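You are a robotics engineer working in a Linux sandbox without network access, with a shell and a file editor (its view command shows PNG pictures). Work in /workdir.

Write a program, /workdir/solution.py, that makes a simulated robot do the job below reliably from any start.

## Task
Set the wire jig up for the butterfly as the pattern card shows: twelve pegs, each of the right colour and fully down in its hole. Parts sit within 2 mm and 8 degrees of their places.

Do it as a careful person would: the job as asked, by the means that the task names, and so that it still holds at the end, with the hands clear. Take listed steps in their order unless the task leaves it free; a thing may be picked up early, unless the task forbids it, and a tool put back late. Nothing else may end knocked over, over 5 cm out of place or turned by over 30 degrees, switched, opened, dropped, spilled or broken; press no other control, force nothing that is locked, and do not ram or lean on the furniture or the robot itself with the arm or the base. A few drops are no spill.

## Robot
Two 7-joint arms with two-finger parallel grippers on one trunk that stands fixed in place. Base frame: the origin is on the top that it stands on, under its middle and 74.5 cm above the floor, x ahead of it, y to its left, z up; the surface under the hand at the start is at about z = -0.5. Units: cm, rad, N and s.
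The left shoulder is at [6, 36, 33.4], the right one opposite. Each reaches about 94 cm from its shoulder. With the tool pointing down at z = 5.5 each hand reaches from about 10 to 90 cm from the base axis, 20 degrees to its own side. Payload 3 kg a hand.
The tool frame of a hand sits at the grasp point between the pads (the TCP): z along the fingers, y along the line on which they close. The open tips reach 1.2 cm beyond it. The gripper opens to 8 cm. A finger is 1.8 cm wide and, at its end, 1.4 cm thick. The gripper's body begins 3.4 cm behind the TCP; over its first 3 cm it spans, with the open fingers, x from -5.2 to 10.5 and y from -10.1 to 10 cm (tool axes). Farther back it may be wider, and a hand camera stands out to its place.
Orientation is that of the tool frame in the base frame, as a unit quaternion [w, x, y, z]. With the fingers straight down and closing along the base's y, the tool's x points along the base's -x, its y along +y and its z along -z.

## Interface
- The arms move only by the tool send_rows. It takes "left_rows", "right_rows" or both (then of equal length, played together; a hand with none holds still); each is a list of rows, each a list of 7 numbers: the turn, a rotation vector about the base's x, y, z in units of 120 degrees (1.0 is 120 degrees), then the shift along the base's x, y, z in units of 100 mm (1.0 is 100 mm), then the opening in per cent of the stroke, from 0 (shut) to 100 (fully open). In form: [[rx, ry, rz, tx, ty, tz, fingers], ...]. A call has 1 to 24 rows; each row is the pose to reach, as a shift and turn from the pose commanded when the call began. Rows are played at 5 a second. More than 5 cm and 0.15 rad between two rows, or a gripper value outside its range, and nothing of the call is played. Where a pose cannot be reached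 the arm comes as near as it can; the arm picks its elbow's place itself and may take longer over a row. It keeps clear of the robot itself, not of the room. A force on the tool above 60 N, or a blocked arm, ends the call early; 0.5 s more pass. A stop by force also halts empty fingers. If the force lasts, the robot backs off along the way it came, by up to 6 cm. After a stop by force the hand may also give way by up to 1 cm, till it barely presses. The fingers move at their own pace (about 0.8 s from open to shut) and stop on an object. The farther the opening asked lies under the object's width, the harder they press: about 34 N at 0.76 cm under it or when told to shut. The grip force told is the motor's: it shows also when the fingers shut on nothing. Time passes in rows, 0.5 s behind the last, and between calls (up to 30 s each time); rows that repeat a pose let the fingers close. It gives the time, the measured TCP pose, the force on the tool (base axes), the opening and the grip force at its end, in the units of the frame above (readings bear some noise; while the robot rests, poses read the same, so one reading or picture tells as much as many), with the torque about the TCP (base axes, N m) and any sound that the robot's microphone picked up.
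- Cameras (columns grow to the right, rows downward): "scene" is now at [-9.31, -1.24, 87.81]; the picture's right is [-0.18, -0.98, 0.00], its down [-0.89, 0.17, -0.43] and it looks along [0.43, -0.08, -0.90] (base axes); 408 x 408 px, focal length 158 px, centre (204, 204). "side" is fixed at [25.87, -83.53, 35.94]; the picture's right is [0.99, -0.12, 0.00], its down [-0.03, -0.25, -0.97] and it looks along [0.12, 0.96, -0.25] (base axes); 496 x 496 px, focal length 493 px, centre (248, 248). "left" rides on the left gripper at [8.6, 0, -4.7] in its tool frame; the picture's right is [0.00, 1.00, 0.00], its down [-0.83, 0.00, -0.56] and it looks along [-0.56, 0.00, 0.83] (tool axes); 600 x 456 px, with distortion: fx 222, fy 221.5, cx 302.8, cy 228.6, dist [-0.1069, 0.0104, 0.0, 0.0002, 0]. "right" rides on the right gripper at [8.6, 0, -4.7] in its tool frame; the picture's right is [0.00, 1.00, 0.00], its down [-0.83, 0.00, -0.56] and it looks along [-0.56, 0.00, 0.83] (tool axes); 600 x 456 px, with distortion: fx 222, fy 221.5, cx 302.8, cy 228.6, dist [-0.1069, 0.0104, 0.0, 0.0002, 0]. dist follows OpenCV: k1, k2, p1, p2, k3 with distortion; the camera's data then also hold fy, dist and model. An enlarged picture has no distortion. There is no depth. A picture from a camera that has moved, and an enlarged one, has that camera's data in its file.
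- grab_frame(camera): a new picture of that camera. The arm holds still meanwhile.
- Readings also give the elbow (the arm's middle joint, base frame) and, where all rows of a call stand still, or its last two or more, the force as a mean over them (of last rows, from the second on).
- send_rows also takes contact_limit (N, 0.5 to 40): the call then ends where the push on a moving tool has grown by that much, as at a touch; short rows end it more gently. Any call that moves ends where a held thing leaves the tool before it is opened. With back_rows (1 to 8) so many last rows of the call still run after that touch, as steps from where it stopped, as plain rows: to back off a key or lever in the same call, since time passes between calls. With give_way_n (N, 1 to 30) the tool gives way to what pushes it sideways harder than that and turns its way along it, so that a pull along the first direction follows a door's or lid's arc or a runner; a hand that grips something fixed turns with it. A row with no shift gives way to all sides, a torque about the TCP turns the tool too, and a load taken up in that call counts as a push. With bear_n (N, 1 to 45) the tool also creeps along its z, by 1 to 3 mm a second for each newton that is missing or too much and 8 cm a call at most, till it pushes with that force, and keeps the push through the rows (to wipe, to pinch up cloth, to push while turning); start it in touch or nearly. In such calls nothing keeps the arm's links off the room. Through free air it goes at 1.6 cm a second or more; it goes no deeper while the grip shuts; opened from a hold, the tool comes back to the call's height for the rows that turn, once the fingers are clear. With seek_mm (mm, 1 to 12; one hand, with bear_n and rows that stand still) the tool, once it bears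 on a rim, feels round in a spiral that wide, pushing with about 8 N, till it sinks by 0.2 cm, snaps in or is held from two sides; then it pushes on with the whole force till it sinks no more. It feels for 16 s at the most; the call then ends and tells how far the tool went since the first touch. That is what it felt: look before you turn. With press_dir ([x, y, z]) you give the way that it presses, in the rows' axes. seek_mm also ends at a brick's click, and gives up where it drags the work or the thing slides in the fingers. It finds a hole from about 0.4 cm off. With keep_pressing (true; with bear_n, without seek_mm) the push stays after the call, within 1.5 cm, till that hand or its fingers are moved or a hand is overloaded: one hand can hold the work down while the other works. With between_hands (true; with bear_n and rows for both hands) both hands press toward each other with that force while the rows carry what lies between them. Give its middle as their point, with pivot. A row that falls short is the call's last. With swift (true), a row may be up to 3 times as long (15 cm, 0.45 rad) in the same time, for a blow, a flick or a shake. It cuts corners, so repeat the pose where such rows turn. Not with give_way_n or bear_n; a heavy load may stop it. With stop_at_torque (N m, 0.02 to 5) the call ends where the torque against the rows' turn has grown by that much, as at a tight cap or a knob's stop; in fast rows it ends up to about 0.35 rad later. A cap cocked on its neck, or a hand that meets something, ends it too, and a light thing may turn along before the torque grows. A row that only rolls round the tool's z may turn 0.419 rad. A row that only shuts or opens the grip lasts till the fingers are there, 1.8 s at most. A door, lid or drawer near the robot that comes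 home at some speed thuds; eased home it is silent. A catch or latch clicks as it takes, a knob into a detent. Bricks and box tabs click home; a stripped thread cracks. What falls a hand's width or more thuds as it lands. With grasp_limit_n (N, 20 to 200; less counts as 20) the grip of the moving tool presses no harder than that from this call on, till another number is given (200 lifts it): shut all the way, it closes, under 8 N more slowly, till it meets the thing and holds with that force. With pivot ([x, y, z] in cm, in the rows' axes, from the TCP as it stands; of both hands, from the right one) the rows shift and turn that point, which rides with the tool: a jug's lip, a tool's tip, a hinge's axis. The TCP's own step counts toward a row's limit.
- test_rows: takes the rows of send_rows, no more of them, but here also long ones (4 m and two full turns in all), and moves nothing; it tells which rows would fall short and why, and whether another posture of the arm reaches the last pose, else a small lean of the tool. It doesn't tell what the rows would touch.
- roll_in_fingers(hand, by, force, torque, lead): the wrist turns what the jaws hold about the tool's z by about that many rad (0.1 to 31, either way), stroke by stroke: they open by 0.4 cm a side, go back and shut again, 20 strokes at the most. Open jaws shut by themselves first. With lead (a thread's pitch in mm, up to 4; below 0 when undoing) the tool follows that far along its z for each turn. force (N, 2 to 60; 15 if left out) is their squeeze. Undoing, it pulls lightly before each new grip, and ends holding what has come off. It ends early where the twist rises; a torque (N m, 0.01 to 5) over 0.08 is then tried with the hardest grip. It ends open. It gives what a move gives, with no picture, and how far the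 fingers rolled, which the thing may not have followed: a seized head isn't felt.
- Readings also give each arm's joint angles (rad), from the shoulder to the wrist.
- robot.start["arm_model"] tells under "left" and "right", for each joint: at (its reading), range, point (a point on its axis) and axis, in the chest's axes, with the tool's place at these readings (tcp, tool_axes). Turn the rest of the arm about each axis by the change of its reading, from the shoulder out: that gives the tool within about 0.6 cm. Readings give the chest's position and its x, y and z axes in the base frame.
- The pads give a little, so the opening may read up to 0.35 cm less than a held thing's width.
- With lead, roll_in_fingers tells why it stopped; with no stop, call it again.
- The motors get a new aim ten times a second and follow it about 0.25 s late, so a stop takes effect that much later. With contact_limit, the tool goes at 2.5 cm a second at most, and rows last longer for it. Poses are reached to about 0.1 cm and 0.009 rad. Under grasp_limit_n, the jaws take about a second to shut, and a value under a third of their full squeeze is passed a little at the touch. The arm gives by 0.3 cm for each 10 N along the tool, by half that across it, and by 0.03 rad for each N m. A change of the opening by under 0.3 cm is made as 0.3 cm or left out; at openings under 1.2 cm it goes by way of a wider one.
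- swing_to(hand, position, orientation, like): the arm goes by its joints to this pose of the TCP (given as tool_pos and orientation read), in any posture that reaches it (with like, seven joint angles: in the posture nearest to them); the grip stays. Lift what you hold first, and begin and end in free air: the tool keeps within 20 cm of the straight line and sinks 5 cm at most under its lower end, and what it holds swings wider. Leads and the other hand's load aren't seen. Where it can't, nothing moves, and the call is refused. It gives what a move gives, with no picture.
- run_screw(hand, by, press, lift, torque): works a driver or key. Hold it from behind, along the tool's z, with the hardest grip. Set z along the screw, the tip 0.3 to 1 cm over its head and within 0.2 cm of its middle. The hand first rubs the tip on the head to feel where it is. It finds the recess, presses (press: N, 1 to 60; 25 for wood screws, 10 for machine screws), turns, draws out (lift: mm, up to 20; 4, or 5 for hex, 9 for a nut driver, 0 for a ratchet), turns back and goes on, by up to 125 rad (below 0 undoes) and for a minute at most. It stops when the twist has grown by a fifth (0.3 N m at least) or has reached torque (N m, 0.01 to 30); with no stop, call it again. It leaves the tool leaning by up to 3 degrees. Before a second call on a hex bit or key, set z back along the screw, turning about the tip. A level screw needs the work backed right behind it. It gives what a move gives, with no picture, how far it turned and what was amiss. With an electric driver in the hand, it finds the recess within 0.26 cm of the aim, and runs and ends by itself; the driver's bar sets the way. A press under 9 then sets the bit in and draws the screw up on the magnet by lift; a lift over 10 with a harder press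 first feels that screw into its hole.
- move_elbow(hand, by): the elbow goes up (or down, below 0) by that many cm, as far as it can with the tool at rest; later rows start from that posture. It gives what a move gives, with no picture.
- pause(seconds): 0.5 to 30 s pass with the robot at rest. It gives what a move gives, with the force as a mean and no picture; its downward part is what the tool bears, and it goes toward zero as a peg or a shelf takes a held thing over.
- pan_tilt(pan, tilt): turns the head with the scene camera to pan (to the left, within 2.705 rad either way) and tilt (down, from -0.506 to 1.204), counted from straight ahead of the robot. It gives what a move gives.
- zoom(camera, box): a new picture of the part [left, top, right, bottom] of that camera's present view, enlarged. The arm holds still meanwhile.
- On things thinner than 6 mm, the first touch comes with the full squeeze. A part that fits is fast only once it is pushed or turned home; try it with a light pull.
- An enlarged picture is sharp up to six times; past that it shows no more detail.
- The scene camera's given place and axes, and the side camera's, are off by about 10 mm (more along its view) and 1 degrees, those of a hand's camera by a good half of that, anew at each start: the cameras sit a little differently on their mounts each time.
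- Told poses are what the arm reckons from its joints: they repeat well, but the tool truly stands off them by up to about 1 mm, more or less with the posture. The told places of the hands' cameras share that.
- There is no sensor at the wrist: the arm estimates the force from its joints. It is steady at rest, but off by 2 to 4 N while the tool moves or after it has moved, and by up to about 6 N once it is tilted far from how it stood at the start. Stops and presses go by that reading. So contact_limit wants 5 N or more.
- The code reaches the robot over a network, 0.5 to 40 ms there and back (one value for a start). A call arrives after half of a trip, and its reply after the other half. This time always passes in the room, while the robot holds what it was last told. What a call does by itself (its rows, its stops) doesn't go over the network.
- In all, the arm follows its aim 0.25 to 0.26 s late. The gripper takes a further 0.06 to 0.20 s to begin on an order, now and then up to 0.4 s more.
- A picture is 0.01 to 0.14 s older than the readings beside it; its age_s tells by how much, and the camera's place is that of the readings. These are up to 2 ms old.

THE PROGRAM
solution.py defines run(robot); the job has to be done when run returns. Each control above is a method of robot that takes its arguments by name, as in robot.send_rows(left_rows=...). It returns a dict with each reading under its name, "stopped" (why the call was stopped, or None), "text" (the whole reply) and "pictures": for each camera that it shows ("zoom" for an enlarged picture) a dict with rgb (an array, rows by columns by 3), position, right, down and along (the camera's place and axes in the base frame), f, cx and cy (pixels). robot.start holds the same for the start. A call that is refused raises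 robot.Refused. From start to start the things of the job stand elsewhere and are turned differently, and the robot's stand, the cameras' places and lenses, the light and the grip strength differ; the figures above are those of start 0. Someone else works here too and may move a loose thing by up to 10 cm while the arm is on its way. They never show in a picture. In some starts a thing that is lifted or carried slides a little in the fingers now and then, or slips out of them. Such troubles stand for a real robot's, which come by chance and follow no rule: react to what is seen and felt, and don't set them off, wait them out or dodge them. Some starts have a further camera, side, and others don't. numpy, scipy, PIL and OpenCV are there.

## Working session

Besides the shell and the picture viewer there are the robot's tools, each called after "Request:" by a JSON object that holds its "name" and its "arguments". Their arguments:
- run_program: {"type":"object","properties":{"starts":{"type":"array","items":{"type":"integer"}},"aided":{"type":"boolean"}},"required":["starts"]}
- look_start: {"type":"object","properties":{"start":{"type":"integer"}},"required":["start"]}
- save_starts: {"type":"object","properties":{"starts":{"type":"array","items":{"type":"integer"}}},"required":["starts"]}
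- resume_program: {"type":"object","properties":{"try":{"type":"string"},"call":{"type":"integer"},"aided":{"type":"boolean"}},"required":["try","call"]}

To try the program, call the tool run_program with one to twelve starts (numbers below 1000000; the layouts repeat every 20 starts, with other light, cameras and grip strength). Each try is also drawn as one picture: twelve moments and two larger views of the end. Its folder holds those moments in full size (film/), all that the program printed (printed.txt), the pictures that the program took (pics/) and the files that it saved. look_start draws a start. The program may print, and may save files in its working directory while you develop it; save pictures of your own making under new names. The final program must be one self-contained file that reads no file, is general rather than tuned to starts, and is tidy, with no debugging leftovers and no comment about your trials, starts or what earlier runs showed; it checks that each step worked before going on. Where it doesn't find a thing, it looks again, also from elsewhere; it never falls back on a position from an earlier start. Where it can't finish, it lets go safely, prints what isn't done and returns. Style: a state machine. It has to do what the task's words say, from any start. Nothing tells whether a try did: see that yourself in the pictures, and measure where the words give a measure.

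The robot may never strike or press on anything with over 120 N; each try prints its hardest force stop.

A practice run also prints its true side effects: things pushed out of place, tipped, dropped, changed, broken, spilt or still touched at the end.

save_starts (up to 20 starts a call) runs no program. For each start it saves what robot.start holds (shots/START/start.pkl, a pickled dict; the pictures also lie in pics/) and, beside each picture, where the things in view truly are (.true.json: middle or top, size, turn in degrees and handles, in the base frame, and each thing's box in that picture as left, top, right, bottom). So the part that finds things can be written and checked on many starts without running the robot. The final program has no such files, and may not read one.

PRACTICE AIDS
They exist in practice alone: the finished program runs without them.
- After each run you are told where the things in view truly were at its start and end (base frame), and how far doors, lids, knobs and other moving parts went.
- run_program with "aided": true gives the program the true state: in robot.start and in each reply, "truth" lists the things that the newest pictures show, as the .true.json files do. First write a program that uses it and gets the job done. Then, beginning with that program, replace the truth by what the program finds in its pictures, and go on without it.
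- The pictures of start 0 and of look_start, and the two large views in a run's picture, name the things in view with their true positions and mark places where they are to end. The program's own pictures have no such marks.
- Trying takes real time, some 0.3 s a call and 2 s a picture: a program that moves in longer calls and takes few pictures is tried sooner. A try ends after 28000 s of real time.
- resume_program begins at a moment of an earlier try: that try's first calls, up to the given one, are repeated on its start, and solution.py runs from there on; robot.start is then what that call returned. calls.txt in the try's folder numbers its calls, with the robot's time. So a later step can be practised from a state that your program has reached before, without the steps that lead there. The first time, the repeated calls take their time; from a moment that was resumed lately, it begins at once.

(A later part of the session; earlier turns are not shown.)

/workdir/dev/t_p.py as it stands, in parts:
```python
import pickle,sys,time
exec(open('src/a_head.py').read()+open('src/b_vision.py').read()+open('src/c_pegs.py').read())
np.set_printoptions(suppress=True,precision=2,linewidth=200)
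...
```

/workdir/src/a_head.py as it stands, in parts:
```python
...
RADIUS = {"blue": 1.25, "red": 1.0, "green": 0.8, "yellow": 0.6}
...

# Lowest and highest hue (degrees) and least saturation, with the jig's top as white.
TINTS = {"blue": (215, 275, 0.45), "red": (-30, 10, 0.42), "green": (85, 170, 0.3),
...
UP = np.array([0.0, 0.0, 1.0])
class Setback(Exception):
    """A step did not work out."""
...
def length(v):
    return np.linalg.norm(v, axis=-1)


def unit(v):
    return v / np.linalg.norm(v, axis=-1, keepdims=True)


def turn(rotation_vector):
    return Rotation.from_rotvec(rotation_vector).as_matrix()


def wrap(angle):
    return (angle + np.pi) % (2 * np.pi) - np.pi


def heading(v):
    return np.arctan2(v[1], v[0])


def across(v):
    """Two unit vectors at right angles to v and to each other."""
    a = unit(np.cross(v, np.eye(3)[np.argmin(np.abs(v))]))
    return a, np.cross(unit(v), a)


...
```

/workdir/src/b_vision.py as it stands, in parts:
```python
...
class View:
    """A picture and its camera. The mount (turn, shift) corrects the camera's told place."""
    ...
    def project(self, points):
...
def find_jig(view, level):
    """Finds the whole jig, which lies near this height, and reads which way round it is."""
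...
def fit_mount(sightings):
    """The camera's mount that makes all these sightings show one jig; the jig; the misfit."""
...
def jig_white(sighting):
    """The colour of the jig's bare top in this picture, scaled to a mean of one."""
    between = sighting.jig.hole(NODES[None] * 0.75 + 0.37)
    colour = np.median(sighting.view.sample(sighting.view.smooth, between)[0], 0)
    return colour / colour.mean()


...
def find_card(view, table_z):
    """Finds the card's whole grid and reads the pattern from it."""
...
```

View /workdir/v/right.png

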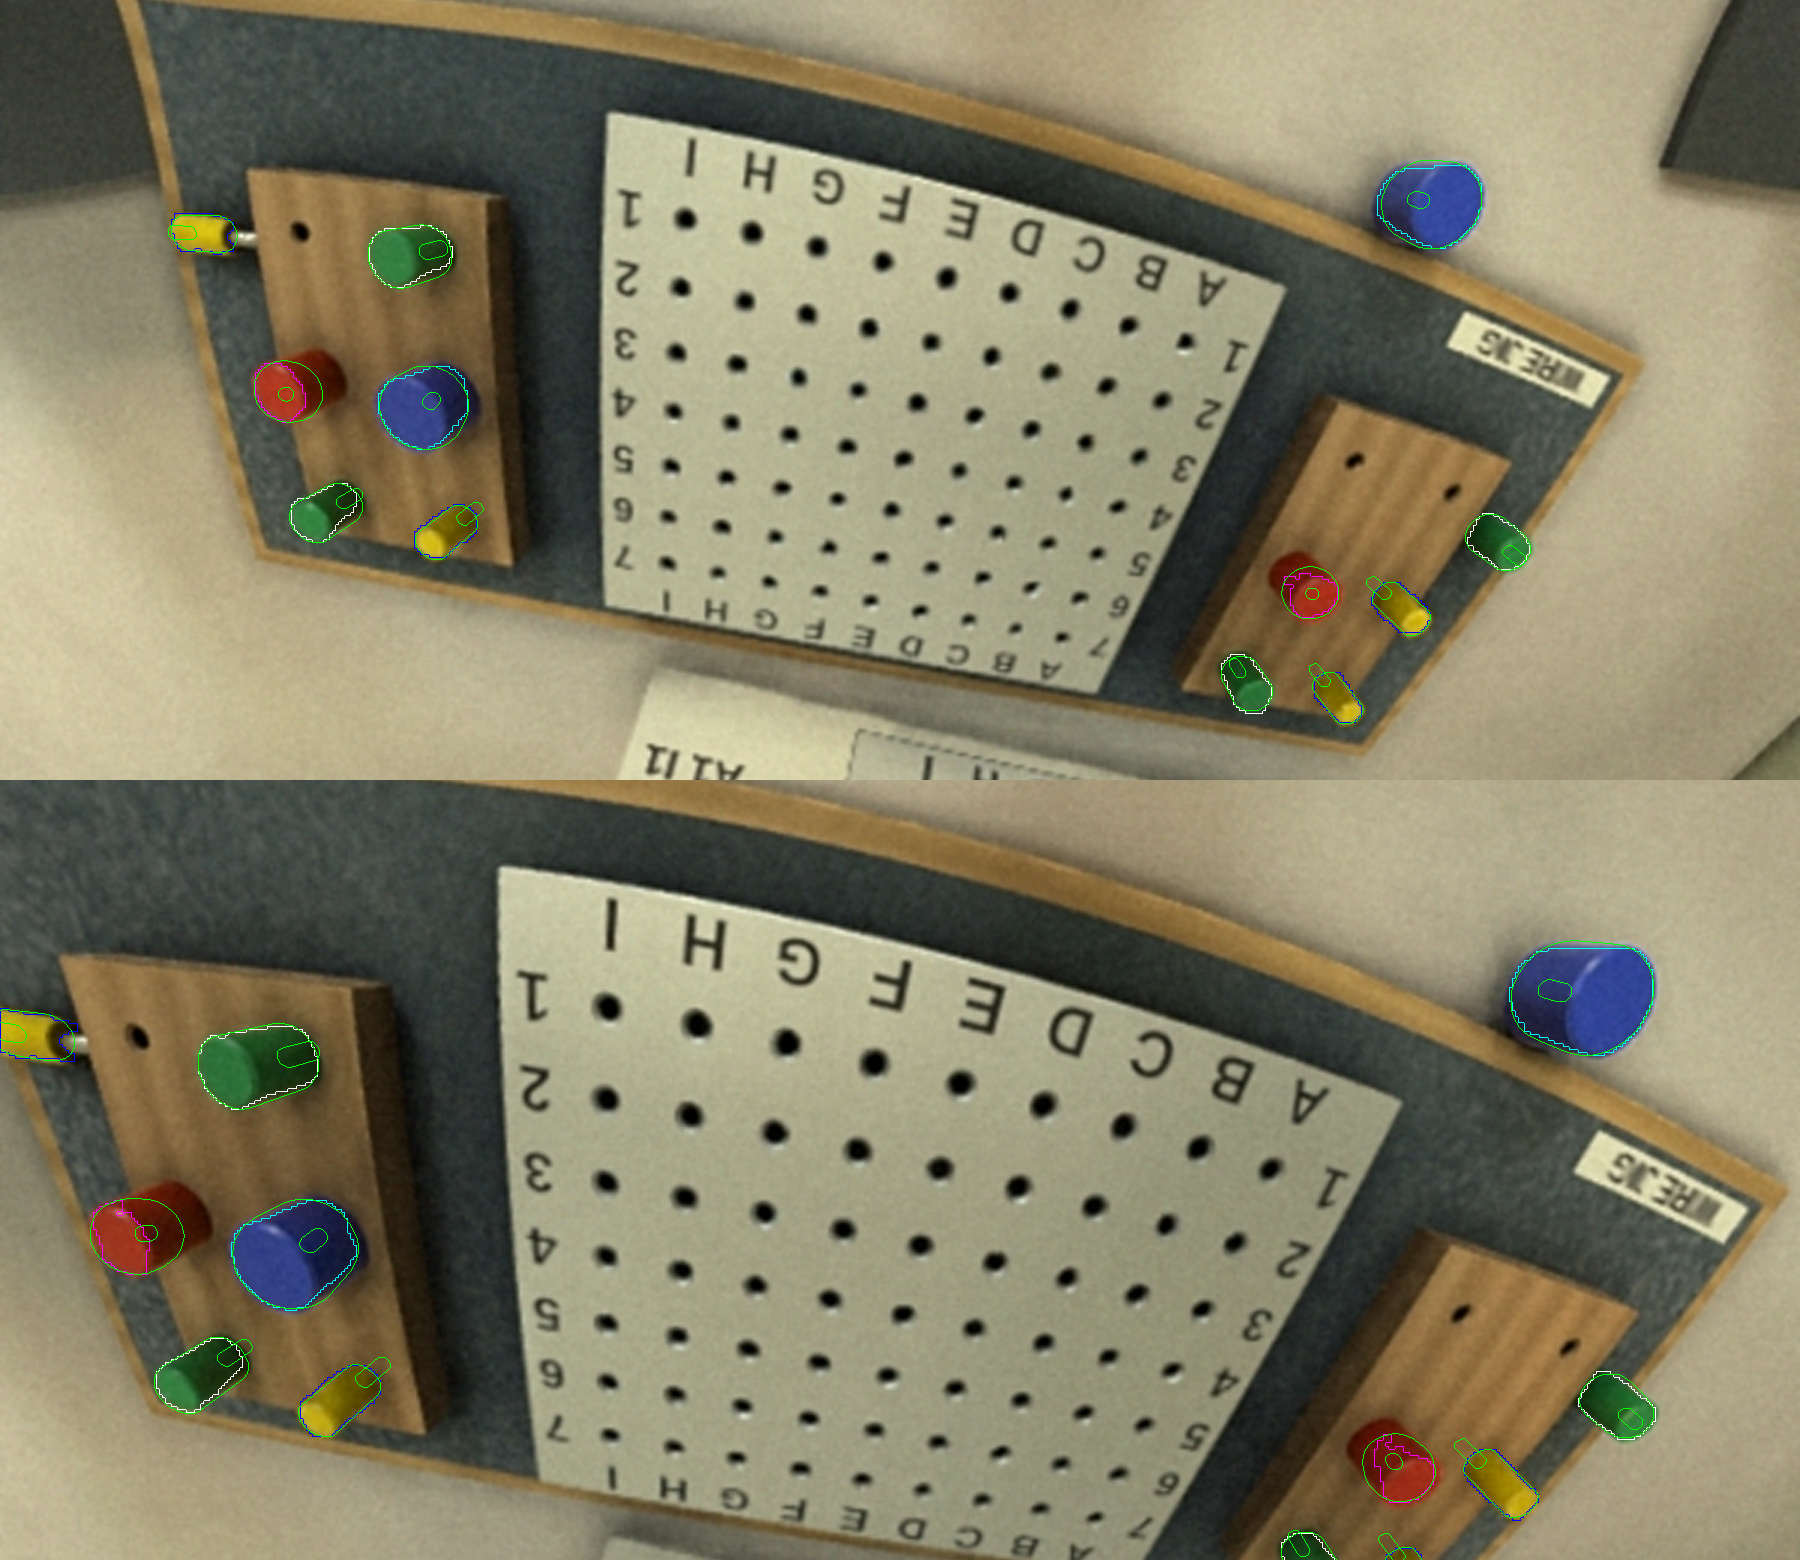

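```bash
cd /workdir && cat > src/d_arms.py <<'E'
# ---------------------------------------------------------------------------- arms

class Pose:
    """A pose of the tool: pointing down, pitched about its closing line (camera up), then yawed."""

    def __init__(self, place, yaw=0.0, pitch=0.0):
        self.place, self.yaw, self.pitch = np.array(place, float), yaw, pitch
        self.axes = turn(yaw * UP) @ turn([0, pitch, 0]) * (-1, 1, -1)

    def at(self, place):
        return Pose(place, self.yaw, self.pitch)

    def at_height(self, z):
        return self.at([*self.place[:2], z])

    def backed(self, distance):
        return self.at(self.place - distance * self.axes[:, 2])

    def carries(self, points):
        return self.place + points @ self.axes.T


class Arm:
    """One arm with its gripper and camera. Both arms share the newest readings."""

    def __init__(self, robot, name, readings):
        self.robot, self.name, self.readings = robot, name, readings
        self.side = 1 if name == "left" else -1
        self.shoulder = np.array(SHOULDER) * (1, self.side, 1)
        self.mount, self.white, self.calibrated = np.zeros(6), np.ones(3), False
        self.opening, self.parked = FULL_OPENING, False

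    def reading(self, what):
        return np.array(self.readings[f"{self.name}_{what}"], float)

    def call(self, control, **arguments):
        try:
            reply = getattr(self.robot, control)(**arguments)
        except self.robot.Refused as refusal:
            raise Setback(f"{control} was refused: {refusal}") from refusal
        self.readings.update(reply)
        return reply

    @property
    def frame(self):
        """The tool's measured place and axes."""
        return (self.reading("tool_pos"),
                Rotation.from_quat(np.roll(self.reading("orientation"), -1)).as_matrix())

    @property
    def pose(self):
        place, axes = self.frame
        return Pose(place, heading(axes[:, 1]) - np.pi / 2, np.arctan2(axes[2, 0], -axes[2, 2]))

    def bearing(self, place):
        return heading(place - self.shoulder)

    def twist(self, pose):
        """How far this pose turns the last joint from the middle of its range."""
        return wrap(pose.yaw - self.bearing(pose.place) + self.side * np.pi / 4)

    def reaches(self, place):
        return NEAREST < length((place - self.shoulder)[:2]) < FARTHEST

    def within_reach(self, place):
        """The place, moved away from the shoulder if the elbow could not bend that far."""
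        out = (place - self.shoulder) * (1, 1, 0)
        least = np.sqrt(max(NEAREST ** 2 - max(place[2] - 10, 0) ** 2, 0))
        return place + unit(out) * max(least - length(out), 0)

    def steps(self, poses, stride):
        """The way from where the tool is through these poses, in steps that fit a row."""
        def numbers(pose):
            yaw = self.bearing(pose.place) - self.side * np.pi / 4 + self.twist(pose)
            return np.array([*pose.place, yaw, pose.pitch])

        steps, corners = [], [numbers(pose) for pose in (self.pose, *poses)]
        for a, b in zip(corners, corners[1:]):
            count = int(max(length((b - a)[:3]) / stride, length((b - a)[3:]) / 0.13)) + 1
            steps += [Pose(x[:3], *x[3:]) for x in np.linspace(a, b, count + 1)[1:]]
        return steps

    def rows(self, poses):
        place, axes = self.frame
        rows = [[*Rotation.from_matrix(pose.axes @ axes.T).as_rotvec() / np.radians(120),
                 *(pose.place - place) / 10, 100 * self.opening / FULL_OPENING] for pose in poses]
        return {f"{self.name}_rows": np.array(rows).tolist()}

    def can_go(self, *poses):
        steps = self.steps(poses, 4.5)
        rows = self.rows(steps[::-(len(steps) // 24 + 1)][::-1])
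        return "fall short" not in self.call("test_rows", **rows)["text"]

    def go(self, *poses, stride=4.5, **options):
        """Goes through the poses; it is a setback if the tool does not get there."""
        steps = self.steps(poses, stride)
        for first in range(0, len(steps), 22):
            part = steps[first:first + 22]
            stopped = self.call("send_rows", **self.rows(part), **options)["stopped"]
            place, axes = self.frame
            if stopped or length(place - part[-1].place) > 0.7 or length(axes - part[-1].axes).max() > 0.06:
                raise Setback(f"the {self.name} hand did not arrive: {stopped or 'out of reach'}")

    def settle(self, pose):
        """Takes out what is left between the tool and this pose."""
        for _ in range(3):
            if length(self.pose.place - pose.place) > 0.05:
                self.go(pose)

    def feel(self, distance, stride, force):
        """Goes along the fingers until something is touched, and tells whether it was."""
        rows = self.rows(self.steps([self.pose.backed(-distance)], max(stride, distance / 22)))
        return bool(self.call("send_rows", **rows, contact_limit=force)["stopped"])

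    def stay(self, **options):
        rows = [[0, 0, 0, 0, 0, 0, float(100 * self.opening / FULL_OPENING)]]
        self.call("send_rows", **{f"{self.name}_rows": rows}, **options)

    def set_opening(self, opening):
        self.opening = min(opening, FULL_OPENING)
        self.stay()

    def unwind(self):
        """Brings the elbow back above the line from shoulder to tool, if it has drifted off."""
        pose = self.pose
        if abs(self.reading("joint angles")[2]) > 1.0:
            like = [-self.side * self.bearing(pose.place), 0, 0, 2.3, 0, 0.9,
                    self.side * self.twist(pose) - np.pi / 4]
            self.call("swing_to", hand=self.name, position=pose.place.tolist(), like=like,
                      orientation=self.reading("orientation").tolist())

    def look(self, at=None, radius=None):
        """A picture from the hand's camera, enlarged to a sphere if one is given."""
        if at is None:
            picture = self.call("grab_frame", camera=self.name)["pictures"][self.name]
            return View(picture, self.mount, self.white)
        view = self.camera()
        rim = view.project(at + radius * FAN @ across(at - view.place))
        half = np.clip(np.ptp(rim, axis=0) / view.size, 1 / 6, 1).max() * view.size / 2
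        middle = np.clip((rim.min(0) + rim.max(0)) / 2, half, view.size - half)
        box = np.round([*middle - half, *middle + half]).astype(int).tolist()
        picture = self.call("zoom", camera=self.name, box=box)["pictures"]["zoom"]
        return View(picture, self.mount, self.white)

    def camera(self):
        """The hand's camera where it is now, to work out what it would show."""
        place, axes = self.frame
        picture = dict(self.robot.start["pictures"][self.name], position=place + axes @ CAMERA_PLACE)
        picture.update({name: axes @ axis for name, axis in CAMERA_AXES.items()})
        return View(picture, self.mount, self.white)


E
python3 - <<'E'
s=open('src/a_head.py').read()
s=s.replace('''# Lowest and highest hue''','''# The make of the robot.
SHOULDER = (6.0, 36.0, 33.4)
NEAREST, FARTHEST = 33.0, 80.0
FULL_OPENING = 8.0
FINGER_TIP, FINGER_WIDTH = 1.2, 1.8
CAMERA_PLACE = (8.6, 0.0, -4.7)
CAMERA_AXES = {"right": (0, 1, 0), "down": (-0.83, 0, -0.56), "along": (-0.56, 0, 0.83)}

# Lowest and highest hue''')
open('src/a_head.py','w').write(s)
E
cat > dev/logger.py <<'E'
import pickle, time, zlib
np.set_printoptions(suppress=True, precision=2, linewidth=200)
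class Logged:
    def __init__(s, robot):
        s._r = robot; s.start = robot.start; s.Refused = robot.Refused; s.tag = ''; s.n = 0
        s.truth = robot.start.get('truth'); s.f = open('log.pkl', 'wb'); s.note('start', {}, robot.start)
    def note(s, name, kw, rep):
        rep = dict(rep)
        rep['pictures'] = {k: dict(p, rgb=cv2.imencode('.png', p['rgb'])[1]) for k, p in (rep.get('pictures') or {}).items()}
        pickle.dump((s.n, s.tag, name, kw, rep), s.f); s.f.flush()
    def __getattr__(s, name):
        def f(**kw):
            rep = getattr(s._r, name)(**kw); s.n += 1
            if rep.get('truth'): s.truth = rep['truth']
            s.note(name, kw, rep); return rep
        return f
E
cat > dev/load.py <<'E'
import pickle,sys,time,glob,os
exec(''.join(open(f).read() for f in sorted(glob.glob('/workdir/src/*.py'))))
exec(open('/workdir/dev/show.py').read())
np.set_printoptions(suppress=True,precision=2,linewidth=200)
def load(run):
    L=[]
    with open(run+'/log.pkl','rb') as f:
        while True:
            try: e=pickle.load(f)
            except EOFError: break
            for p in e[4]['pictures'].values(): p['rgb']=cv2.imdecode(p['rgb'],1)
            L.append(e)
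    return L
def pic(e): return next(iter(e[4]['pictures'].values()))
E
cat > dev/e4.py <<'E'
def run(robot):
    robot = Logged(robot); T = robot.truth
    R = dict(robot.start); arms = [Arm(robot, n, R) for n in ('left', 'right')]
    def park(a):
        a.go(Pose((34, a.side * 12, 34)), Pose((40, a.side * 40, 54))); print('park', a.pose.place, a.reading('joint angles'))
    for a in arms:
        a.go(a.pose.at_height(36)); a.go(Pose((40, a.side * 40, 54))); print('park', a.pose.place, a.reading('joint angles'))
    for a in arms:
      try:
        robot.tag = 'over'; a.go(Pose((30, 0, 32))); s = find_jig(a.look(), 2.0); T = robot.truth
        jig = s.jig; a.white = jig_white(s); print(a.reading('joint angles'))
        robot.tag = 'card'; a.go(Pose(a.within_reach(jig.top + (0, 0, 30)), 0, -0.45)); card = find_card(a.look(), jig.table_z); print('card', card and card.middle)
        robot.tag = 'cal'; S = []
        b = a.bearing(jig.top)
        for off, yaw, pitch in (((0, 0, 13), 0.9 * a.side, 0), ((3, -5 * a.side, 9), 0, 0), ((0, 0, 13), -0.9 * a.side, 0), ((0, 0, 13), b, -0.5)):
            back = -5 * np.array([np.cos(b), np.sin(b), 0]) * (pitch != 0)
            a.go(Pose(a.within_reach(jig.top + off + back), yaw, pitch)); S.append(find_jig(a.look(), jig.top[2]))
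        a.mount, jig, e = fit_mount([s] + [s for s in S if s]); print([s and len(s.nodes) for s in S], a.mount, jig.top, e, [t for t in T if t['name'] == 'wire jig'])
        robot.note('mount', {}, dict(arm=a.name, mount=a.mount, white=a.white, top=jig.top, yaw=jig.yaw))
        robot.tag = 'survey'
        for off in ((0, 12, 20), (8, 0, 20), (0, -12, 20), (6, -24, 20)):
            a.go(Pose(a.within_reach(jig.top + np.array(off) * (1, a.side, 1)))); a.look()
        done = set()
        for t in T:
            c = np.array(t['centre']); col = t['name'].split()[0]
            if 'jig peg' not in t['name'] or not a.reaches(c) or c[0] > 36 and col != 'yellow' or (col in done and not t['tilt']): continue
            done.add(col); robot.tag = 'peg ' + col
            g = Pose([c[0], c[1], t['foot_top_z'][1] - 0.45]); a.opening = 2 * RADIUS[col] + 1
            m = c + UP * (0 if t['tilt'] else 0.55)
            robot.note('peg', {}, dict(t=t))
            for d in (16, 5, 0):
                if d == 0 and (t['tilt'] or c[0] > 36): continue
                a.go(g.backed(d)); a.look(m, 2.8)
            a.go(g.backed(6))
        print(a.reading('joint angles'))
      except Setback as e:
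        print('SETBACK', robot.tag, e, a.pose.place, a.reading('joint angles'), R['text'][-300:])
      park(a)
E
cat src/*.py dev/logger.py dev/e4.py > solution.py
```

```text
(no output)
```

Request:
{"name": "run_program", "arguments": {"starts": [1,5], "aided": true}}

```text
start 1: the program crashed; ended at 36 s after 33 calls; force stops 0; side effects: none; picture: runs/007_start1/film.png
truly, at the start (base frame, cm): wire jig middle [32.9, -0.6, 1.7], turned -91.0 degrees; blue jig peg middle [25.5, 13.5, 2.4], turned 125.0 degrees; blue jig peg middle [33.6, -16.7, 2.9], turned -91.0 degrees; red jig peg middle [34.2, 15.5, 2.9], turned -91.0 degrees; red jig peg middle [33.5, -21.5, 2.9], turned -91.0 degrees; green jig peg middle [39.0, 15.4, 2.9], turned -91.0 degrees; green jig peg middle [38.3, -21.6, 2.9], turned -91.0 degrees; green jig peg middle [30.3, 23.2, 2.4], turned -135.0 degrees; green jig peg middle [28.8, -16.6, 2.9], turned -91.0 degrees; yellow jig peg middle [39.1, 20.2, 2.9], turned -91.0 degrees; yellow jig peg middle [29.3, -24.6, 2.4], turned -86.0 degrees; yellow jig peg middle [34.3, 20.3, 2.9], turned -91.0 degrees; yellow jig peg middle [38.4, -16.8, 2.9], turned -91.0 degrees; pattern card middle [61.2, -2.6, 13.2], turned -86.0 degrees; peg block middle [33.6, -19.1, 1.6], turned -91.0 degrees; peg block middle [34.2, 17.9, 1.6], turned -91.0 degrees
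truly, at the end (base frame, cm): wire jig middle [32.9, -0.6, 1.7], turned -91.0 degrees; blue jig peg middle [25.5, 13.5, 2.4], turned 125.0 degrees; blue jig peg middle [33.6, -16.7, 2.9], turned -91.0 degrees; red jig peg middle [34.2, 15.5, 2.9], turned -91.0 degrees; red jig peg middle [33.5, -21.5, 2.9], turned -91.0 degrees; green jig peg middle [39.0, 15.4, 2.9], turned -91.0 degrees; green jig peg middle [38.3, -21.6, 2.9], turned -91.0 degrees; green jig peg middle [30.3, 23.2, 2.4], turned -135.0 degrees; green jig peg middle [28.8, -16.6, 2.9], turned -91.0 degrees; yellow jig peg middle [39.1, 20.2, 2.9], turned -91.0 degrees; yellow jig peg middle [29.3, -24.6, 2.4], turned -86.0 degrees; yellow jig peg middle [34.3, 20.3, 2.9], turned -91.0 degrees; yellow jig peg middle [38.4, -16.8, 2.9], turned -91.0 degrees; peg block middle [34.2, 17.9, 1.6], turned -91.0 degrees; wire jig board middle [32.9, -0.6, 0.4], turned -91.0 degrees; pattern card middle [61.2, -2.6, 13.2], turned -86.0 degrees
park [40.08 39.95 53.95] [ 0.09 -0.65 -0.13  2.14 -0.08  1.65 -0.02]
park [ 40.01 -39.99  53.91] [ 0.02 -0.65 -0.09  2.14 -0.05  1.64 -0.06]
[ 0.31 -0.41  0.64  2.45  0.28  1.05  0.76]
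card [57.47  1.4  12.59]
[63, 63, 63, 63] [ 0.    0.01 -0.   -0.1   0.17  0.68] [32.96 -0.63  2.61] 0.17864560839137766 [{'name': 'wire jig', 'centre': [32.9, -0.6, 1.7], 'size': [21.0, 17.0, 1.8], 'yaw': -91.0, 'tilt': 0, 'foot_top_z': [0.8, 2.6]}]
SETBACK peg red the left hand did not arrive: stopped in row 8 (left hand): the arm was blocked (forearm on something outside); the commanded pose is now the measured one [34.15 14.85 19.88] [-1.51  0.7   2.04  2.8  -0.83  0.89  1.22] .01, 0.0, 33.4]
chest axes: [[1.0, 0.0, 0.0], [0.0, 1.0, 0.0], [0.0, 0.0, 1.0]]
head pan, tilt: [0.162, 1.098]
hardest press of base, trunk or arm so far: 53 N
stops so far: 1
stopped in row 8 (left hand): the arm was blocked (forearm on something outside); the commanded pose is now the measured one
Traceback (most recent call last):
  File "solution.py", line 809, in run
    park(a)
    ~~~~^^^
  File "solution.py", line 776, in park
    a.go(Pose((34, a.side * 12, 34)), Pose((40, a.side * 40, 54))); print('park', a.pose.place, a.reading('joint angles'))
    ~~~~^^^^^^^^^^^^^^^^^^^^^^^^^^^^^^^^^^^^^^^^^^^^^^^^^^^^^^^^^^
  File "solution.py", line 705, in go
    raise Setback(f"the {self.name} hand did not arrive: {stopped or 'out of reach'}")
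<run_path>.Setback: the left hand did not arrive: stopped in row 3 (left hand): the arm was blocked (forearm on something outside); the commanded pose is now the measured one

start 5: the program crashed; ended at 22 s after 18 calls; force stops 0; side effects: none; picture: runs/007_start5/film.png
truly, at the start (base frame, cm): wire jig middle [25.4, 7.7, 1.6], turned -87.0 degrees; blue jig peg middle [16.8, 22.5, 2.0], turned 93.0 degrees; blue jig peg middle [27.1, -8.4, 2.9], turned -87.0 degrees; red jig peg middle [25.6, 23.8, 2.9], turned -87.0 degrees; red jig peg middle [27.3, -13.2, 2.9], turned -87.0 degrees; green jig peg middle [30.4, 24.0, 2.9], turned -87.0 degrees; green jig peg middle [32.1, -13.0, 2.9], turned -87.0 degrees; green jig peg middle [20.6, 28.4, 2.9], turned -87.0 degrees; green jig peg middle [22.3, -8.6, 2.9], turned -87.0 degrees; yellow jig peg middle [30.2, 28.8, 2.9], turned -87.0 degrees; yellow jig peg middle [22.5, -13.4, 2.9], turned -87.0 degrees; yellow jig peg middle [25.4, 28.6, 2.9], turned -87.0 degrees; yellow jig peg middle [31.9, -8.2, 2.9], turned -87.0 degrees; pattern card middle [49.5, 20.2, 13.2], turned -88.0 degrees; peg block middle [25.5, 26.2, 1.5], turned -87.0 degrees; peg block middle [27.2, -10.8, 1.5], turned -87.0 degrees
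truly, at the end (base frame, cm): wire jig middle [25.4, 7.7, 1.6], turned -87.0 degrees; blue jig peg middle [16.8, 22.5, 2.0], turned 93.0 degrees; blue jig peg middle [27.1, -8.4, 2.9], turned -87.0 degrees; red jig peg middle [25.6, 23.8, 2.9], turned -87.0 degrees; red jig peg middle [27.3, -13.2, 2.9], turned -87.0 degrees; green jig peg middle [30.4, 24.0, 2.9], turned -87.0 degrees; green jig peg middle [32.1, -13.0, 2.9], turned -87.0 degrees; green jig peg middle [20.6, 28.4, 2.9], turned -87.0 degrees; green jig peg middle [22.3, -8.6, 2.9], turned -87.0 degrees; yellow jig peg middle [30.2, 28.8, 2.9], turned -87.0 degrees; yellow jig peg middle [22.5, -13.4, 2.9], turned -87.0 degrees; yellow jig peg middle [25.4, 28.6, 2.9], turned -87.0 degrees; yellow jig peg middle [31.9, -8.2, 2.9], turned -87.0 degrees; wire jig board middle [25.4, 7.7, 0.3], turned -87.0 degrees; peg block middle [25.5, 26.2, 1.5], turned -87.0 degrees; pattern card middle [49.5, 20.2, 13.2], turned -88.0 degrees
park [40.   39.97 54.04] [-0.01 -0.64 -0.07  2.14 -0.04  1.65 -0.07]
park [ 40.03 -40.02  54.03] [ 0.17 -0.66 -0.19  2.13 -0.11  1.65  0.01]
[ 0.22 -0.44  0.72  2.45  0.33  1.06  0.72]
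card [46.59 24.92 11.57]
[63, 63, 63, 62] [ 0.    0.    0.02 -0.36  0.14 -0.44] [25.35  7.61  2.63] 0.16520006884707072 [{'name': 'wire jig', 'centre': [25.4, 7.7, 1.6], 'size': [21.0, 17.0, 1.8], 'yaw': -87.0, 'tilt': 0, 'foot_top_z': [0.7, 2.5]}]
SETBACK survey the left hand did not arrive: out of reach [27.6  13.85 19.97] [ 1.42 -0.1  -0.48  2.54  2.87 -0.57 -2.31] ight_joint angles: [0.173, -0.656, -0.187, 2.135, -0.113, 1.653, 0.014]
right_elbow: [-6.39, -39.7, 63.4]
left joints allow a turn about the tool's z of: [1.396, -4.363]
chest position: [0.01, -0.01, 33.4]
chest axes: [[1.0, 0.0, 0.0], [0.0, 1.0, 0.0], [0.0, 0.0, 1.0]]
head pan, tilt: [0.204, 1.176]
Traceback (most recent call last):
  File "solution.py", line 809, in run
    park(a)
    ~~~~^^^
  File "solution.py", line 776, in park
    a.go(Pose((34, a.side * 12, 34)), Pose((40, a.side * 40, 54))); print('park', a.pose.place, a.reading('joint angles'))
    ~~~~^^^^^^^^^^^^^^^^^^^^^^^^^^^^^^^^^^^^^^^^^^^^^^^^^^^^^^^^^^
  File "solution.py", line 705, in go
    raise Setback(f"the {self.name} hand did not arrive: {stopped or 'out of reach'}")
<run_path>.Setback: the left hand did not arrive: out of reach
```

```bash
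cd /workdir && cat > dev/joints.py <<'E'
exec(open('/workdir/dev/load.py').read())
for run in sys.argv[1:]:
    L=load(run)
    for n,tag,name,kw,rep in L:
        if 'left_tool_pos' not in rep: continue
        h='right' if 'right_rows' in kw or kw.get('hand')=='right' else 'left'
        a=Arm(None,h,rep);p=a.pose
        print(n,tag,name,h,p.place,round(wrap(p.yaw),2),round(p.pitch,2),a.reading('joint angles'),a.reading('elbow'),rep.get('stopped') or '')
E
python3 dev/joints.py runs/007_start1 runs/007_start5; python3 -c "
exec(open('dev/load.py').read())
L=load('runs/007_start1'); m=L[0][4]['arm_model']
import pprint; pprint.pprint(m['left'],width=200)"
```

```text
0  start left [54.39 20.48 31.82] -0.0 0.0 [ 0.22 -0.1   0.08  2.23  0.01  1.02  0.3 ] [10.69 34.2  65.69] 
1  send_rows left [54.35 20.47 36.06] -0.0 -0.0 [ 0.22 -0.14  0.08  2.16  0.01  1.12  0.3 ] [ 9.51 34.49 65.8 ] 
2  send_rows left [40.08 39.95 53.95] -0.0 0.0 [ 0.09 -0.65 -0.13  2.14 -0.08  1.65 -0.02] [-6.4  38.19 63.59] 
3  send_rows right [ 55.35 -29.52  36.08] 0.0 0.0 [ 0.09 -0.17  0.04  2.19  0.01  1.12  0.13] [  8.7  -35.41  65.89] 
4  send_rows right [ 40.01 -39.99  53.91] 0.0 -0.0 [ 0.02 -0.65 -0.09  2.14 -0.05  1.64 -0.06] [ -6.39 -36.9   63.6 ] 
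5 over send_rows left [29.98  0.04 31.97] 0.0 0.0 [ 0.31 -0.41  0.64  2.45  0.28  1.05  0.76] [-1.8  33.3  64.98] 
7 card send_rows left [32.63 -0.95 33.18] 0.0 -0.45 [ 0.2  -0.56  0.82  2.57  0.04  0.71  0.96] [-6.88 32.49 63.2 ] 
9 cal send_rows left [32.57 -0.98 16.13] 0.9 -0.0 [-0.22  0.07  1.15  2.54 -0.12  0.58  1.94] [13.19 29.88 64.7 ] 
11 cal send_rows left [35.51 -5.89 12.25] -0.01 0.0 [-0.06  0.47  0.97  2.32 -0.66  0.65  1.41] [24.79 30.31 59.51] 
13 cal send_rows left [32.57 -0.95 16.15] -0.9 -0.0 [-0.57  0.42  1.46  2.51 -0.68  0.7   0.53] [21.89 36.59 61.89] 
15 cal send_rows left [29.66  3.06 16.12] -0.94 -0.5 [-0.98  0.45  1.63  2.75 -1.84  0.27  1.4 ] [20.2  42.3  62.22] 
17 survey send_rows left [32.96 11.45 22.6 ] 0.0 0.0 [-1.39  0.74  2.07  2.73 -0.78  0.99  1.32] [16.39 52.9  59.31] 
19 survey send_rows left [40.94 -0.67 22.68] -0.0 -0.0 [-0.68  0.42  1.52  2.31 -0.56  0.9   1.21] [21.5  37.88 62.09] 
21 survey send_rows left [ 32.97 -12.64  22.53] -0.0 0.0 [-0.14  0.48  1.27  2.14 -0.58  0.94  1.46] [23.7  30.49 60.31] 
23 survey send_rows left [ 39.   -24.6   22.62] -0.0 0.0 [ 0.33  0.8   0.98  1.55 -0.7   1.18  1.45] [28.19 21.09 52.2 ] 
25 peg blue send_rows left [ 33.56 -16.69  20.12] 0.0 -0.01 [ 0.07  0.6   1.11  2.   -0.67  0.96  1.53] [26.19 27.11 57.4 ] 
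27 peg blue send_rows left [ 33.66 -16.73   9.15] -0.01 0.01 [ 0.23  0.77  0.9   1.99 -0.85  0.81  1.62] [29.7  23.91 52.41] 
29 peg blue send_rows left [ 33.51 -16.74   4.2 ] 0.0 -0.01 [ 0.29  0.86  0.81  1.96 -0.94  0.75  1.68] [30.78 22.29 49.69] 
31 peg blue send_rows left [ 33.61 -16.69  10.16] 0.01 0.0 [ 0.22  0.75  0.91  1.99 -0.82  0.82  1.61] [29.21 24.1  53.1 ] 
32 peg red send_rows left [34.15 14.85 19.88] -0.02 -0.01 [-1.51  0.7   2.04  2.8  -0.83  0.89  1.22] [14.3  52.89 60.11] stopped in row 8 (left hand): the arm was blocked (forearm on something outside); the commanded pose is now the measured one
33 peg red send_rows left [34.08 13.94 24.21] -0.01 -0.02 [-1.57  0.72  2.21  2.75 -0.71  1.    1.2 ] [12.61 53.31 60.3 ] stopped in row 3 (left hand): the arm was blocked (forearm on something outside); the commanded pose is now the measured one
0  start left [45.65 34.65 34.73] -0.0 0.0 [ 0.04 -0.48 -0.    2.51 -0.    1.1   0.04] [-1.2  36.29 65.29] 
1  send_rows left [45.62 34.63 36.  ] -0.0 -0.0 [ 0.04 -0.49 -0.    2.49 -0.    1.14  0.04] [-1.5  36.31 65.21] 
2  send_rows left [40.   39.97 54.04] -0.0 -0.0 [-0.01 -0.64 -0.07  2.14 -0.04  1.65 -0.07] [-6.41 36.59 63.61] 
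3  send_rows right [ 57.16 -11.46  35.97] 0.0 0.0 [ 0.37  0.04  0.07  1.95 -0.    1.16  0.45] [ 14.6  -32.01  64.69] 
4  send_rows right [ 40.03 -40.02  54.03] 0.0 0.0 [ 0.17 -0.66 -0.19  2.13 -0.11  1.65  0.01] [ -6.39 -39.7   63.4 ] 
5 over send_rows left [29.97  0.03 31.95] 0.0 -0.0 [ 0.22 -0.44  0.72  2.45  0.33  1.06  0.72] [-2.9  32.39 64.6 ] 
7 card send_rows left [25.47  7.64 32.08] 0.0 -0.45 [ 0.41 -0.99  0.75  2.87  0.33  0.85  0.79] [-17.5   40.1   55.69] 
9 cal send_rows left [25.31  7.53 15.05] 0.9 0.0 [ 0.04 -0.42  1.09  2.86  0.69  0.61  1.39] [-3.6  29.1  63.79] 
11 cal send_rows left [28.44  2.55 11.07] -0.0 0.01 [-0.23  0.14  1.15  2.71 -0.33  0.4   1.21] [15.29 30.5  64.2 ] 
13 cal send_rows left [25.35  7.68 14.98] -0.9 -0.0 [ 0.18 -0.35  0.92  2.88  0.56  0.55 -0.32] [-1.1  30.71 64.8 ] 
15 cal send_rows left [24.4   9.02 15.05] -0.97 -0.5 [ 0.22 -0.4   1.15  2.93  2.09  0.18 -1.6 ] [-4.72 30.72 63.8 ] 
17 survey send_rows left [27.6  13.85 19.97] -0.32 -0.17 [ 1.42 -0.1  -0.48  2.54  2.87 -0.57 -2.31] [10.39 32.51 65.61] 
18 survey send_rows left [27.69 13.89 20.09] -0.32 -0.17 [ 1.42 -0.1  -0.48  2.53  2.87 -0.57 -2.31] [10.4 32.6 65.6] 
{'at': [0.22393, -0.10245, 0.0843, 2.22547, 0.00977, 1.01805, 0.30194],
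 'axis': [[0.0, 0.0, -1.0], [0.2221, 0.975, 0.0], [0.0996, -0.0227, -0.9948], [0.303, 0.953, 0.0086], [-0.8125, 0.2536, 0.5249], [0.2982, 0.9545, 0.0003], [-0.0002, -0.0003, 1.0]],
 'point': [[6.0, 36.0, 0.0], [6.0, 36.0, 0.0], [2.85, 36.72, 31.44], [10.67, 34.22, 32.28], [45.98, 23.12, 19.14], [45.98, 23.12, 19.14], [54.38, 20.49, 8.44]],
 'range': [[-2.86234, 2.86234], [-1.72788, 1.72788], [-2.86234, 2.86234], [0.10472, 3.03687], [-2.86234, 2.86234], [-0.57596, 3.12414], [-3.64774, 2.07694]],
 'slides': [False, False, False, False, False, False, False],
 'tcp': [54.38, 20.5, -1.56],
 'tool_axes': [[-1.0, 0.0008, -0.0002], [0.0008, 1.0, 0.0003], [0.0002, 0.0003, -1.0]]}
```

View /workdir/runs/007_start1/film.png

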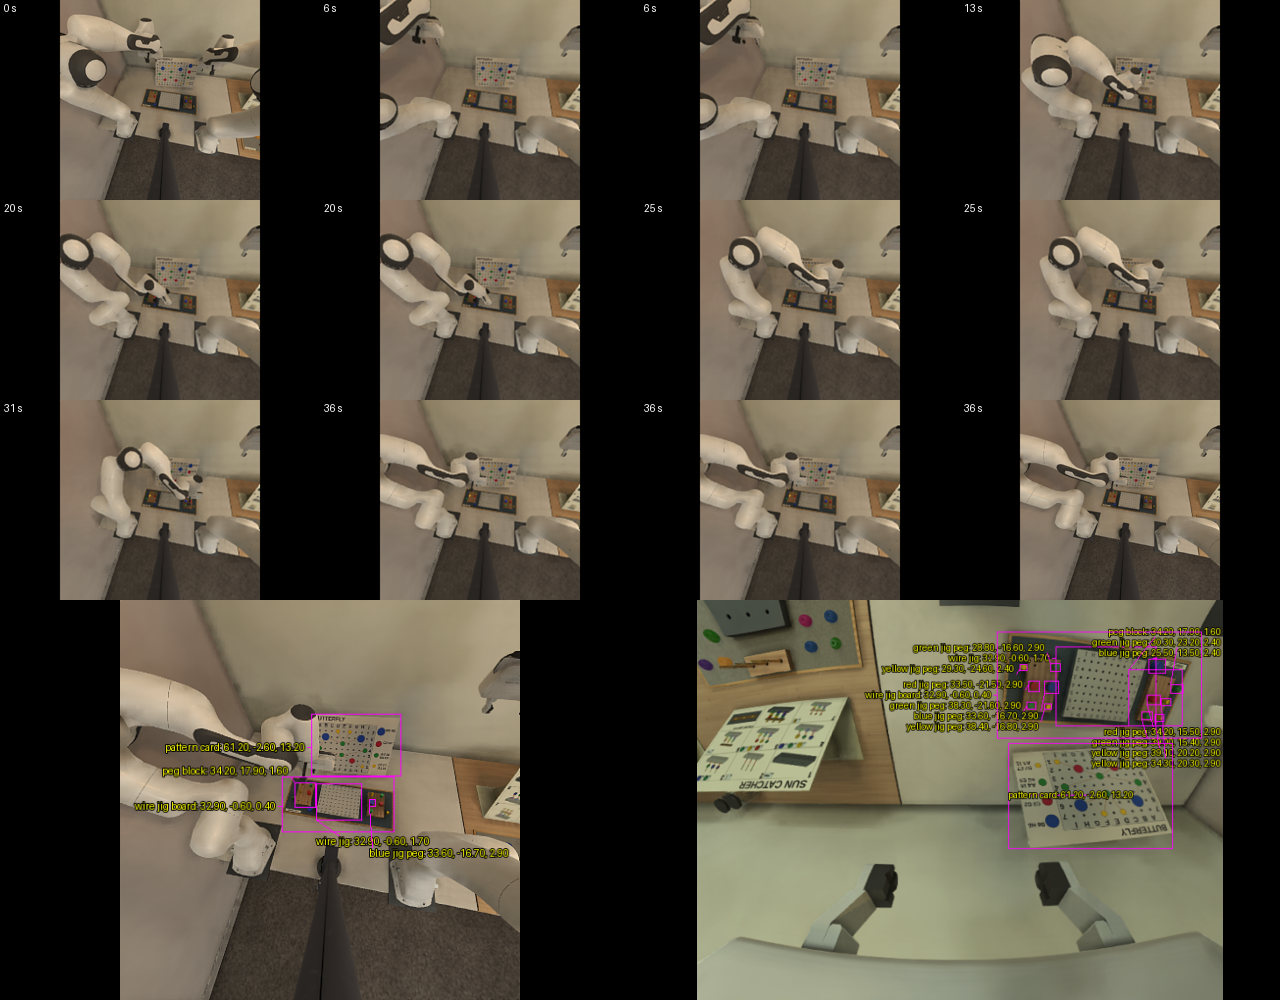

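```bash
cd /workdir && python3 - <<'E'
s=open('src/d_arms.py').read()
s=s.replace('if abs(self.reading("joint angles")[2]) > 1.0:','if np.abs(self.reading("joint angles")[[2, 4]]).max() > 0.3:')
open('src/d_arms.py','w').write(s)
s=open('dev/e4.py').read()
s=s.replace("a.go(Pose((30, 0, 32)));","a.go(Pose((30, 0, 32))); a.unwind();")
s=s.replace("b, -0.5)","b, 0.5)").replace("back = -5 *","back = 3 *")
s=s.replace("(1, a.side, 1)))); a.look()","(1, a.side, 1)))); a.unwind(); a.look()")
s=s.replace("a.go(g.backed(d)); a.look(m, 2.8)","a.go(g.backed(d)); d == 16 and a.unwind(); a.look(m, 2.8)")
s=s.replace("not a.reaches(c) or","not a.reaches(c) or (c[1] - jig.top[1]) * a.side > 0 or")
open('dev/e4.py','w').write(s)
E
cat src/*.py dev/logger.py dev/e4.py > solution.py
```

```text
(no output)
```

Request:
{"name": "run_program", "arguments": {"starts": [1,5], "aided": true}}

```text
start 1: the program ran to its end; ended at 98 s after 107 calls; force stops 0; side effects: none; picture: runs/008_start1/film.png
truly, at the start (base frame, cm): wire jig middle [32.9, -0.6, 1.7], turned -91.0 degrees; blue jig peg middle [25.5, 13.5, 2.4], turned 125.0 degrees; blue jig peg middle [33.6, -16.7, 2.9], turned -91.0 degrees; red jig peg middle [34.2, 15.5, 2.9], turned -91.0 degrees; red jig peg middle [33.5, -21.5, 2.9], turned -91.0 degrees; green jig peg middle [39.0, 15.4, 2.9], turned -91.0 degrees; green jig peg middle [38.3, -21.6, 2.9], turned -91.0 degrees; green jig peg middle [30.3, 23.2, 2.4], turned -135.0 degrees; green jig peg middle [28.8, -16.6, 2.9], turned -91.0 degrees; yellow jig peg middle [39.1, 20.2, 2.9], turned -91.0 degrees; yellow jig peg middle [29.3, -24.6, 2.4], turned -86.0 degrees; yellow jig peg middle [34.3, 20.3, 2.9], turned -91.0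 degrees; yellow jig peg middle [38.4, -16.8, 2.9], turned -91.0 degrees; pattern card middle [61.2, -2.6, 13.2], turned -86.0 degrees; peg block middle [33.6, -19.1, 1.6], turned -91.0 degrees; peg block middle [34.2, 17.9, 1.6], turned -91.0 degrees
truly, at the end (base frame, cm): wire jig middle [32.9, -0.6, 1.7], turned -91.0 degrees; blue jig peg middle [25.5, 13.5, 2.4], turned 125.0 degrees; blue jig peg middle [33.6, -16.7, 2.9], turned -91.0 degrees; red jig peg middle [34.2, 15.5, 2.9], turned -91.0 degrees; red jig peg middle [33.5, -21.5, 2.9], turned -91.0 degrees; green jig peg middle [39.0, 15.4, 2.9], turned -91.0 degrees; green jig peg middle [38.3, -21.6, 2.9], turned -91.0 degrees; green jig peg middle [30.3, 23.2, 2.4], turned -135.0 degrees; green jig peg middle [28.8, -16.6, 2.9], turned -91.0 degrees; yellow jig peg middle [39.1, 20.2, 2.9], turned -91.0 degrees; yellow jig peg middle [29.3, -24.6, 2.4], turned -86.0 degrees; yellow jig peg middle [34.3, 20.3, 2.9], turned -91.0 degrees; yellow jig peg middle [38.4, -16.8, 2.9], turned -91.0 degrees
park [40.07 40.02 53.95] [ 0.09 -0.65 -0.13  2.14 -0.08  1.65 -0.03]
park [ 40.01 -39.98  53.86] [ 0.02 -0.65 -0.09  2.14 -0.05  1.64 -0.06]
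[ 0.96 -0.33  0.02  2.45  0.    1.02  0.98]
card [57.49  1.56 12.58]
[63, 63, 63, 63] [0.   0.   0.   0.06 0.14 0.6 ] [32.94 -0.62  2.64] 0.13212972479186647 [{'name': 'wire jig', 'centre': [32.9, -0.6, 1.7], 'size': [21.0, 17.0, 1.8], 'yaw': -91.0, 'tilt': 0, 'foot_top_z': [0.8, 2.6]}]
[ 1.15  0.62  0.06  1.82 -0.05  0.7   1.24]
park [39.95 39.92 53.99] [ 0.69 -0.78 -0.49  2.12 -0.33  1.72  0.27]
[ 0.96 -0.33  0.02  2.46  0.01  1.02  0.98]
card [58.77  1.64 11.66]
[63, 63, 63, 63] [-0.    0.    0.01 -0.11 -0.16 -0.84] [32.88 -0.61  2.52] 0.29304813895085147 [{'name': 'wire jig', 'centre': [32.9, -0.6, 1.7], 'size': [21.0, 17.0, 1.8], 'yaw': -91.0, 'tilt': 0, 'foot_top_z': [0.8, 2.6]}]
[ 1.01  0.62  0.03  1.81 -0.02  0.72  1.05]
park [ 39.97 -40.02  53.93] [ 0.65 -0.76 -0.46  2.13 -0.32  1.71  0.25]

start 5: the program ran to its end; ended at 78 s after 83 calls; force stops 0; side effects: none; picture: runs/008_start5/film.png
truly, at the start (base frame, cm): wire jig middle [25.4, 7.7, 1.6], turned -87.0 degrees; blue jig peg middle [16.8, 22.5, 2.0], turned 93.0 degrees; blue jig peg middle [27.1, -8.4, 2.9], turned -87.0 degrees; red jig peg middle [25.6, 23.8, 2.9], turned -87.0 degrees; red jig peg middle [27.3, -13.2, 2.9], turned -87.0 degrees; green jig peg middle [30.4, 24.0, 2.9], turned -87.0 degrees; green jig peg middle [32.1, -13.0, 2.9], turned -87.0 degrees; green jig peg middle [20.6, 28.4, 2.9], turned -87.0 degrees; green jig peg middle [22.3, -8.6, 2.9], turned -87.0 degrees; yellow jig peg middle [30.2, 28.8, 2.9], turned -87.0 degrees; yellow jig peg middle [22.5, -13.4, 2.9], turned -87.0 degrees; yellow jig peg middle [25.4, 28.6, 2.9], turned -87.0 degrees; yellow jig peg middle [31.9, -8.2, 2.9], turned -87.0 degrees; pattern card middle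 [49.5, 20.2, 13.2], turned -88.0 degrees; peg block middle [25.5, 26.2, 1.5], turned -87.0 degrees; peg block middle [27.2, -10.8, 1.5], turned -87.0 degrees
truly, at the end (base frame, cm): wire jig middle [25.4, 7.7, 1.6], turned -87.0 degrees; blue jig peg middle [16.8, 22.5, 2.0], turned 93.0 degrees; blue jig peg middle [27.1, -8.4, 2.9], turned -87.0 degrees; red jig peg middle [25.6, 23.8, 2.9], turned -87.0 degrees; red jig peg middle [27.3, -13.2, 2.9], turned -87.0 degrees; green jig peg middle [30.4, 24.0, 2.9], turned -87.0 degrees; green jig peg middle [32.1, -13.0, 2.9], turned -87.0 degrees; green jig peg middle [20.6, 28.4, 2.9], turned -87.0 degrees; green jig peg middle [22.3, -8.6, 2.9], turned -87.0 degrees; yellow jig peg middle [30.2, 28.8, 2.9], turned -87.0 degrees; yellow jig peg middle [22.5, -13.4, 2.9], turned -87.0 degrees; yellow jig peg middle [25.4, 28.6, 2.9], turned -87.0 degrees; yellow jig peg middle [31.9, -8.2, 2.9], turned -87.0 degrees
park [40.03 40.05 54.01] [-0.01 -0.64 -0.07  2.14 -0.04  1.64 -0.07]
park [ 39.99 -40.03  53.97] [ 0.17 -0.66 -0.19  2.14 -0.11  1.65  0.01]
[ 0.96 -0.33  0.02  2.46  0.01  1.01  0.98]
card [46.6  24.89 11.6 ]
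[63, 63, 63, 63] [ 0.    0.    0.02 -0.39  0.12 -0.39] [25.38  7.59  2.58] 0.2060550489875368 [{'name': 'wire jig', 'centre': [25.4, 7.7, 1.6], 'size': [21.0, 17.0, 1.8], 'yaw': -87.0, 'tilt': 0, 'foot_top_z': [0.7, 2.5]}]
[ 1.07  0.33  0.17  2.33 -0.12  0.5   1.33]
park [39.95 39.94 53.89] [ 0.62 -0.76 -0.45  2.13 -0.3   1.71  0.23]
[ 0.96 -0.33  0.02  2.46  0.    1.01  0.98]
card [47.42 24.77 13.31]
[63, 63, 63, 63] [ 0.01 -0.   -0.   -0.06 -1.15 -0.28] [25.31  7.62  2.54] 0.11519818249911395 [{'name': 'wire jig', 'centre': [25.4, 7.7, 1.6], 'size': [21.0, 17.0, 1.8], 'yaw': -87.0, 'tilt': 0, 'foot_top_z': [0.7, 2.5]}]
SETBACK peg blue the right hand did not arrive: out of reach [16.81 22.54 11.63] [ 1.32  0.45  0.07  2.05 -0.06  0.65  1.43] ched as far as the arm can: row 3 (row 3: the arm would meet the robot's body; short by 3.3 cm and 0.0 rad)
right joints allow a turn about the tool's z of: [0.524, 0.0]
chest position: [0.01, -0.01, 33.4]
chest axes: [[1.0, 0.0, 0.0], [0.0, 1.0, 0.0], [0.0, 0.0, 1.0]]
head pan, tilt: [0.204, 1.176]
park [ 40.01 -39.97  53.98] [ 0.79 -0.81 -0.53  2.11 -0.38  1.75  0.33]
```

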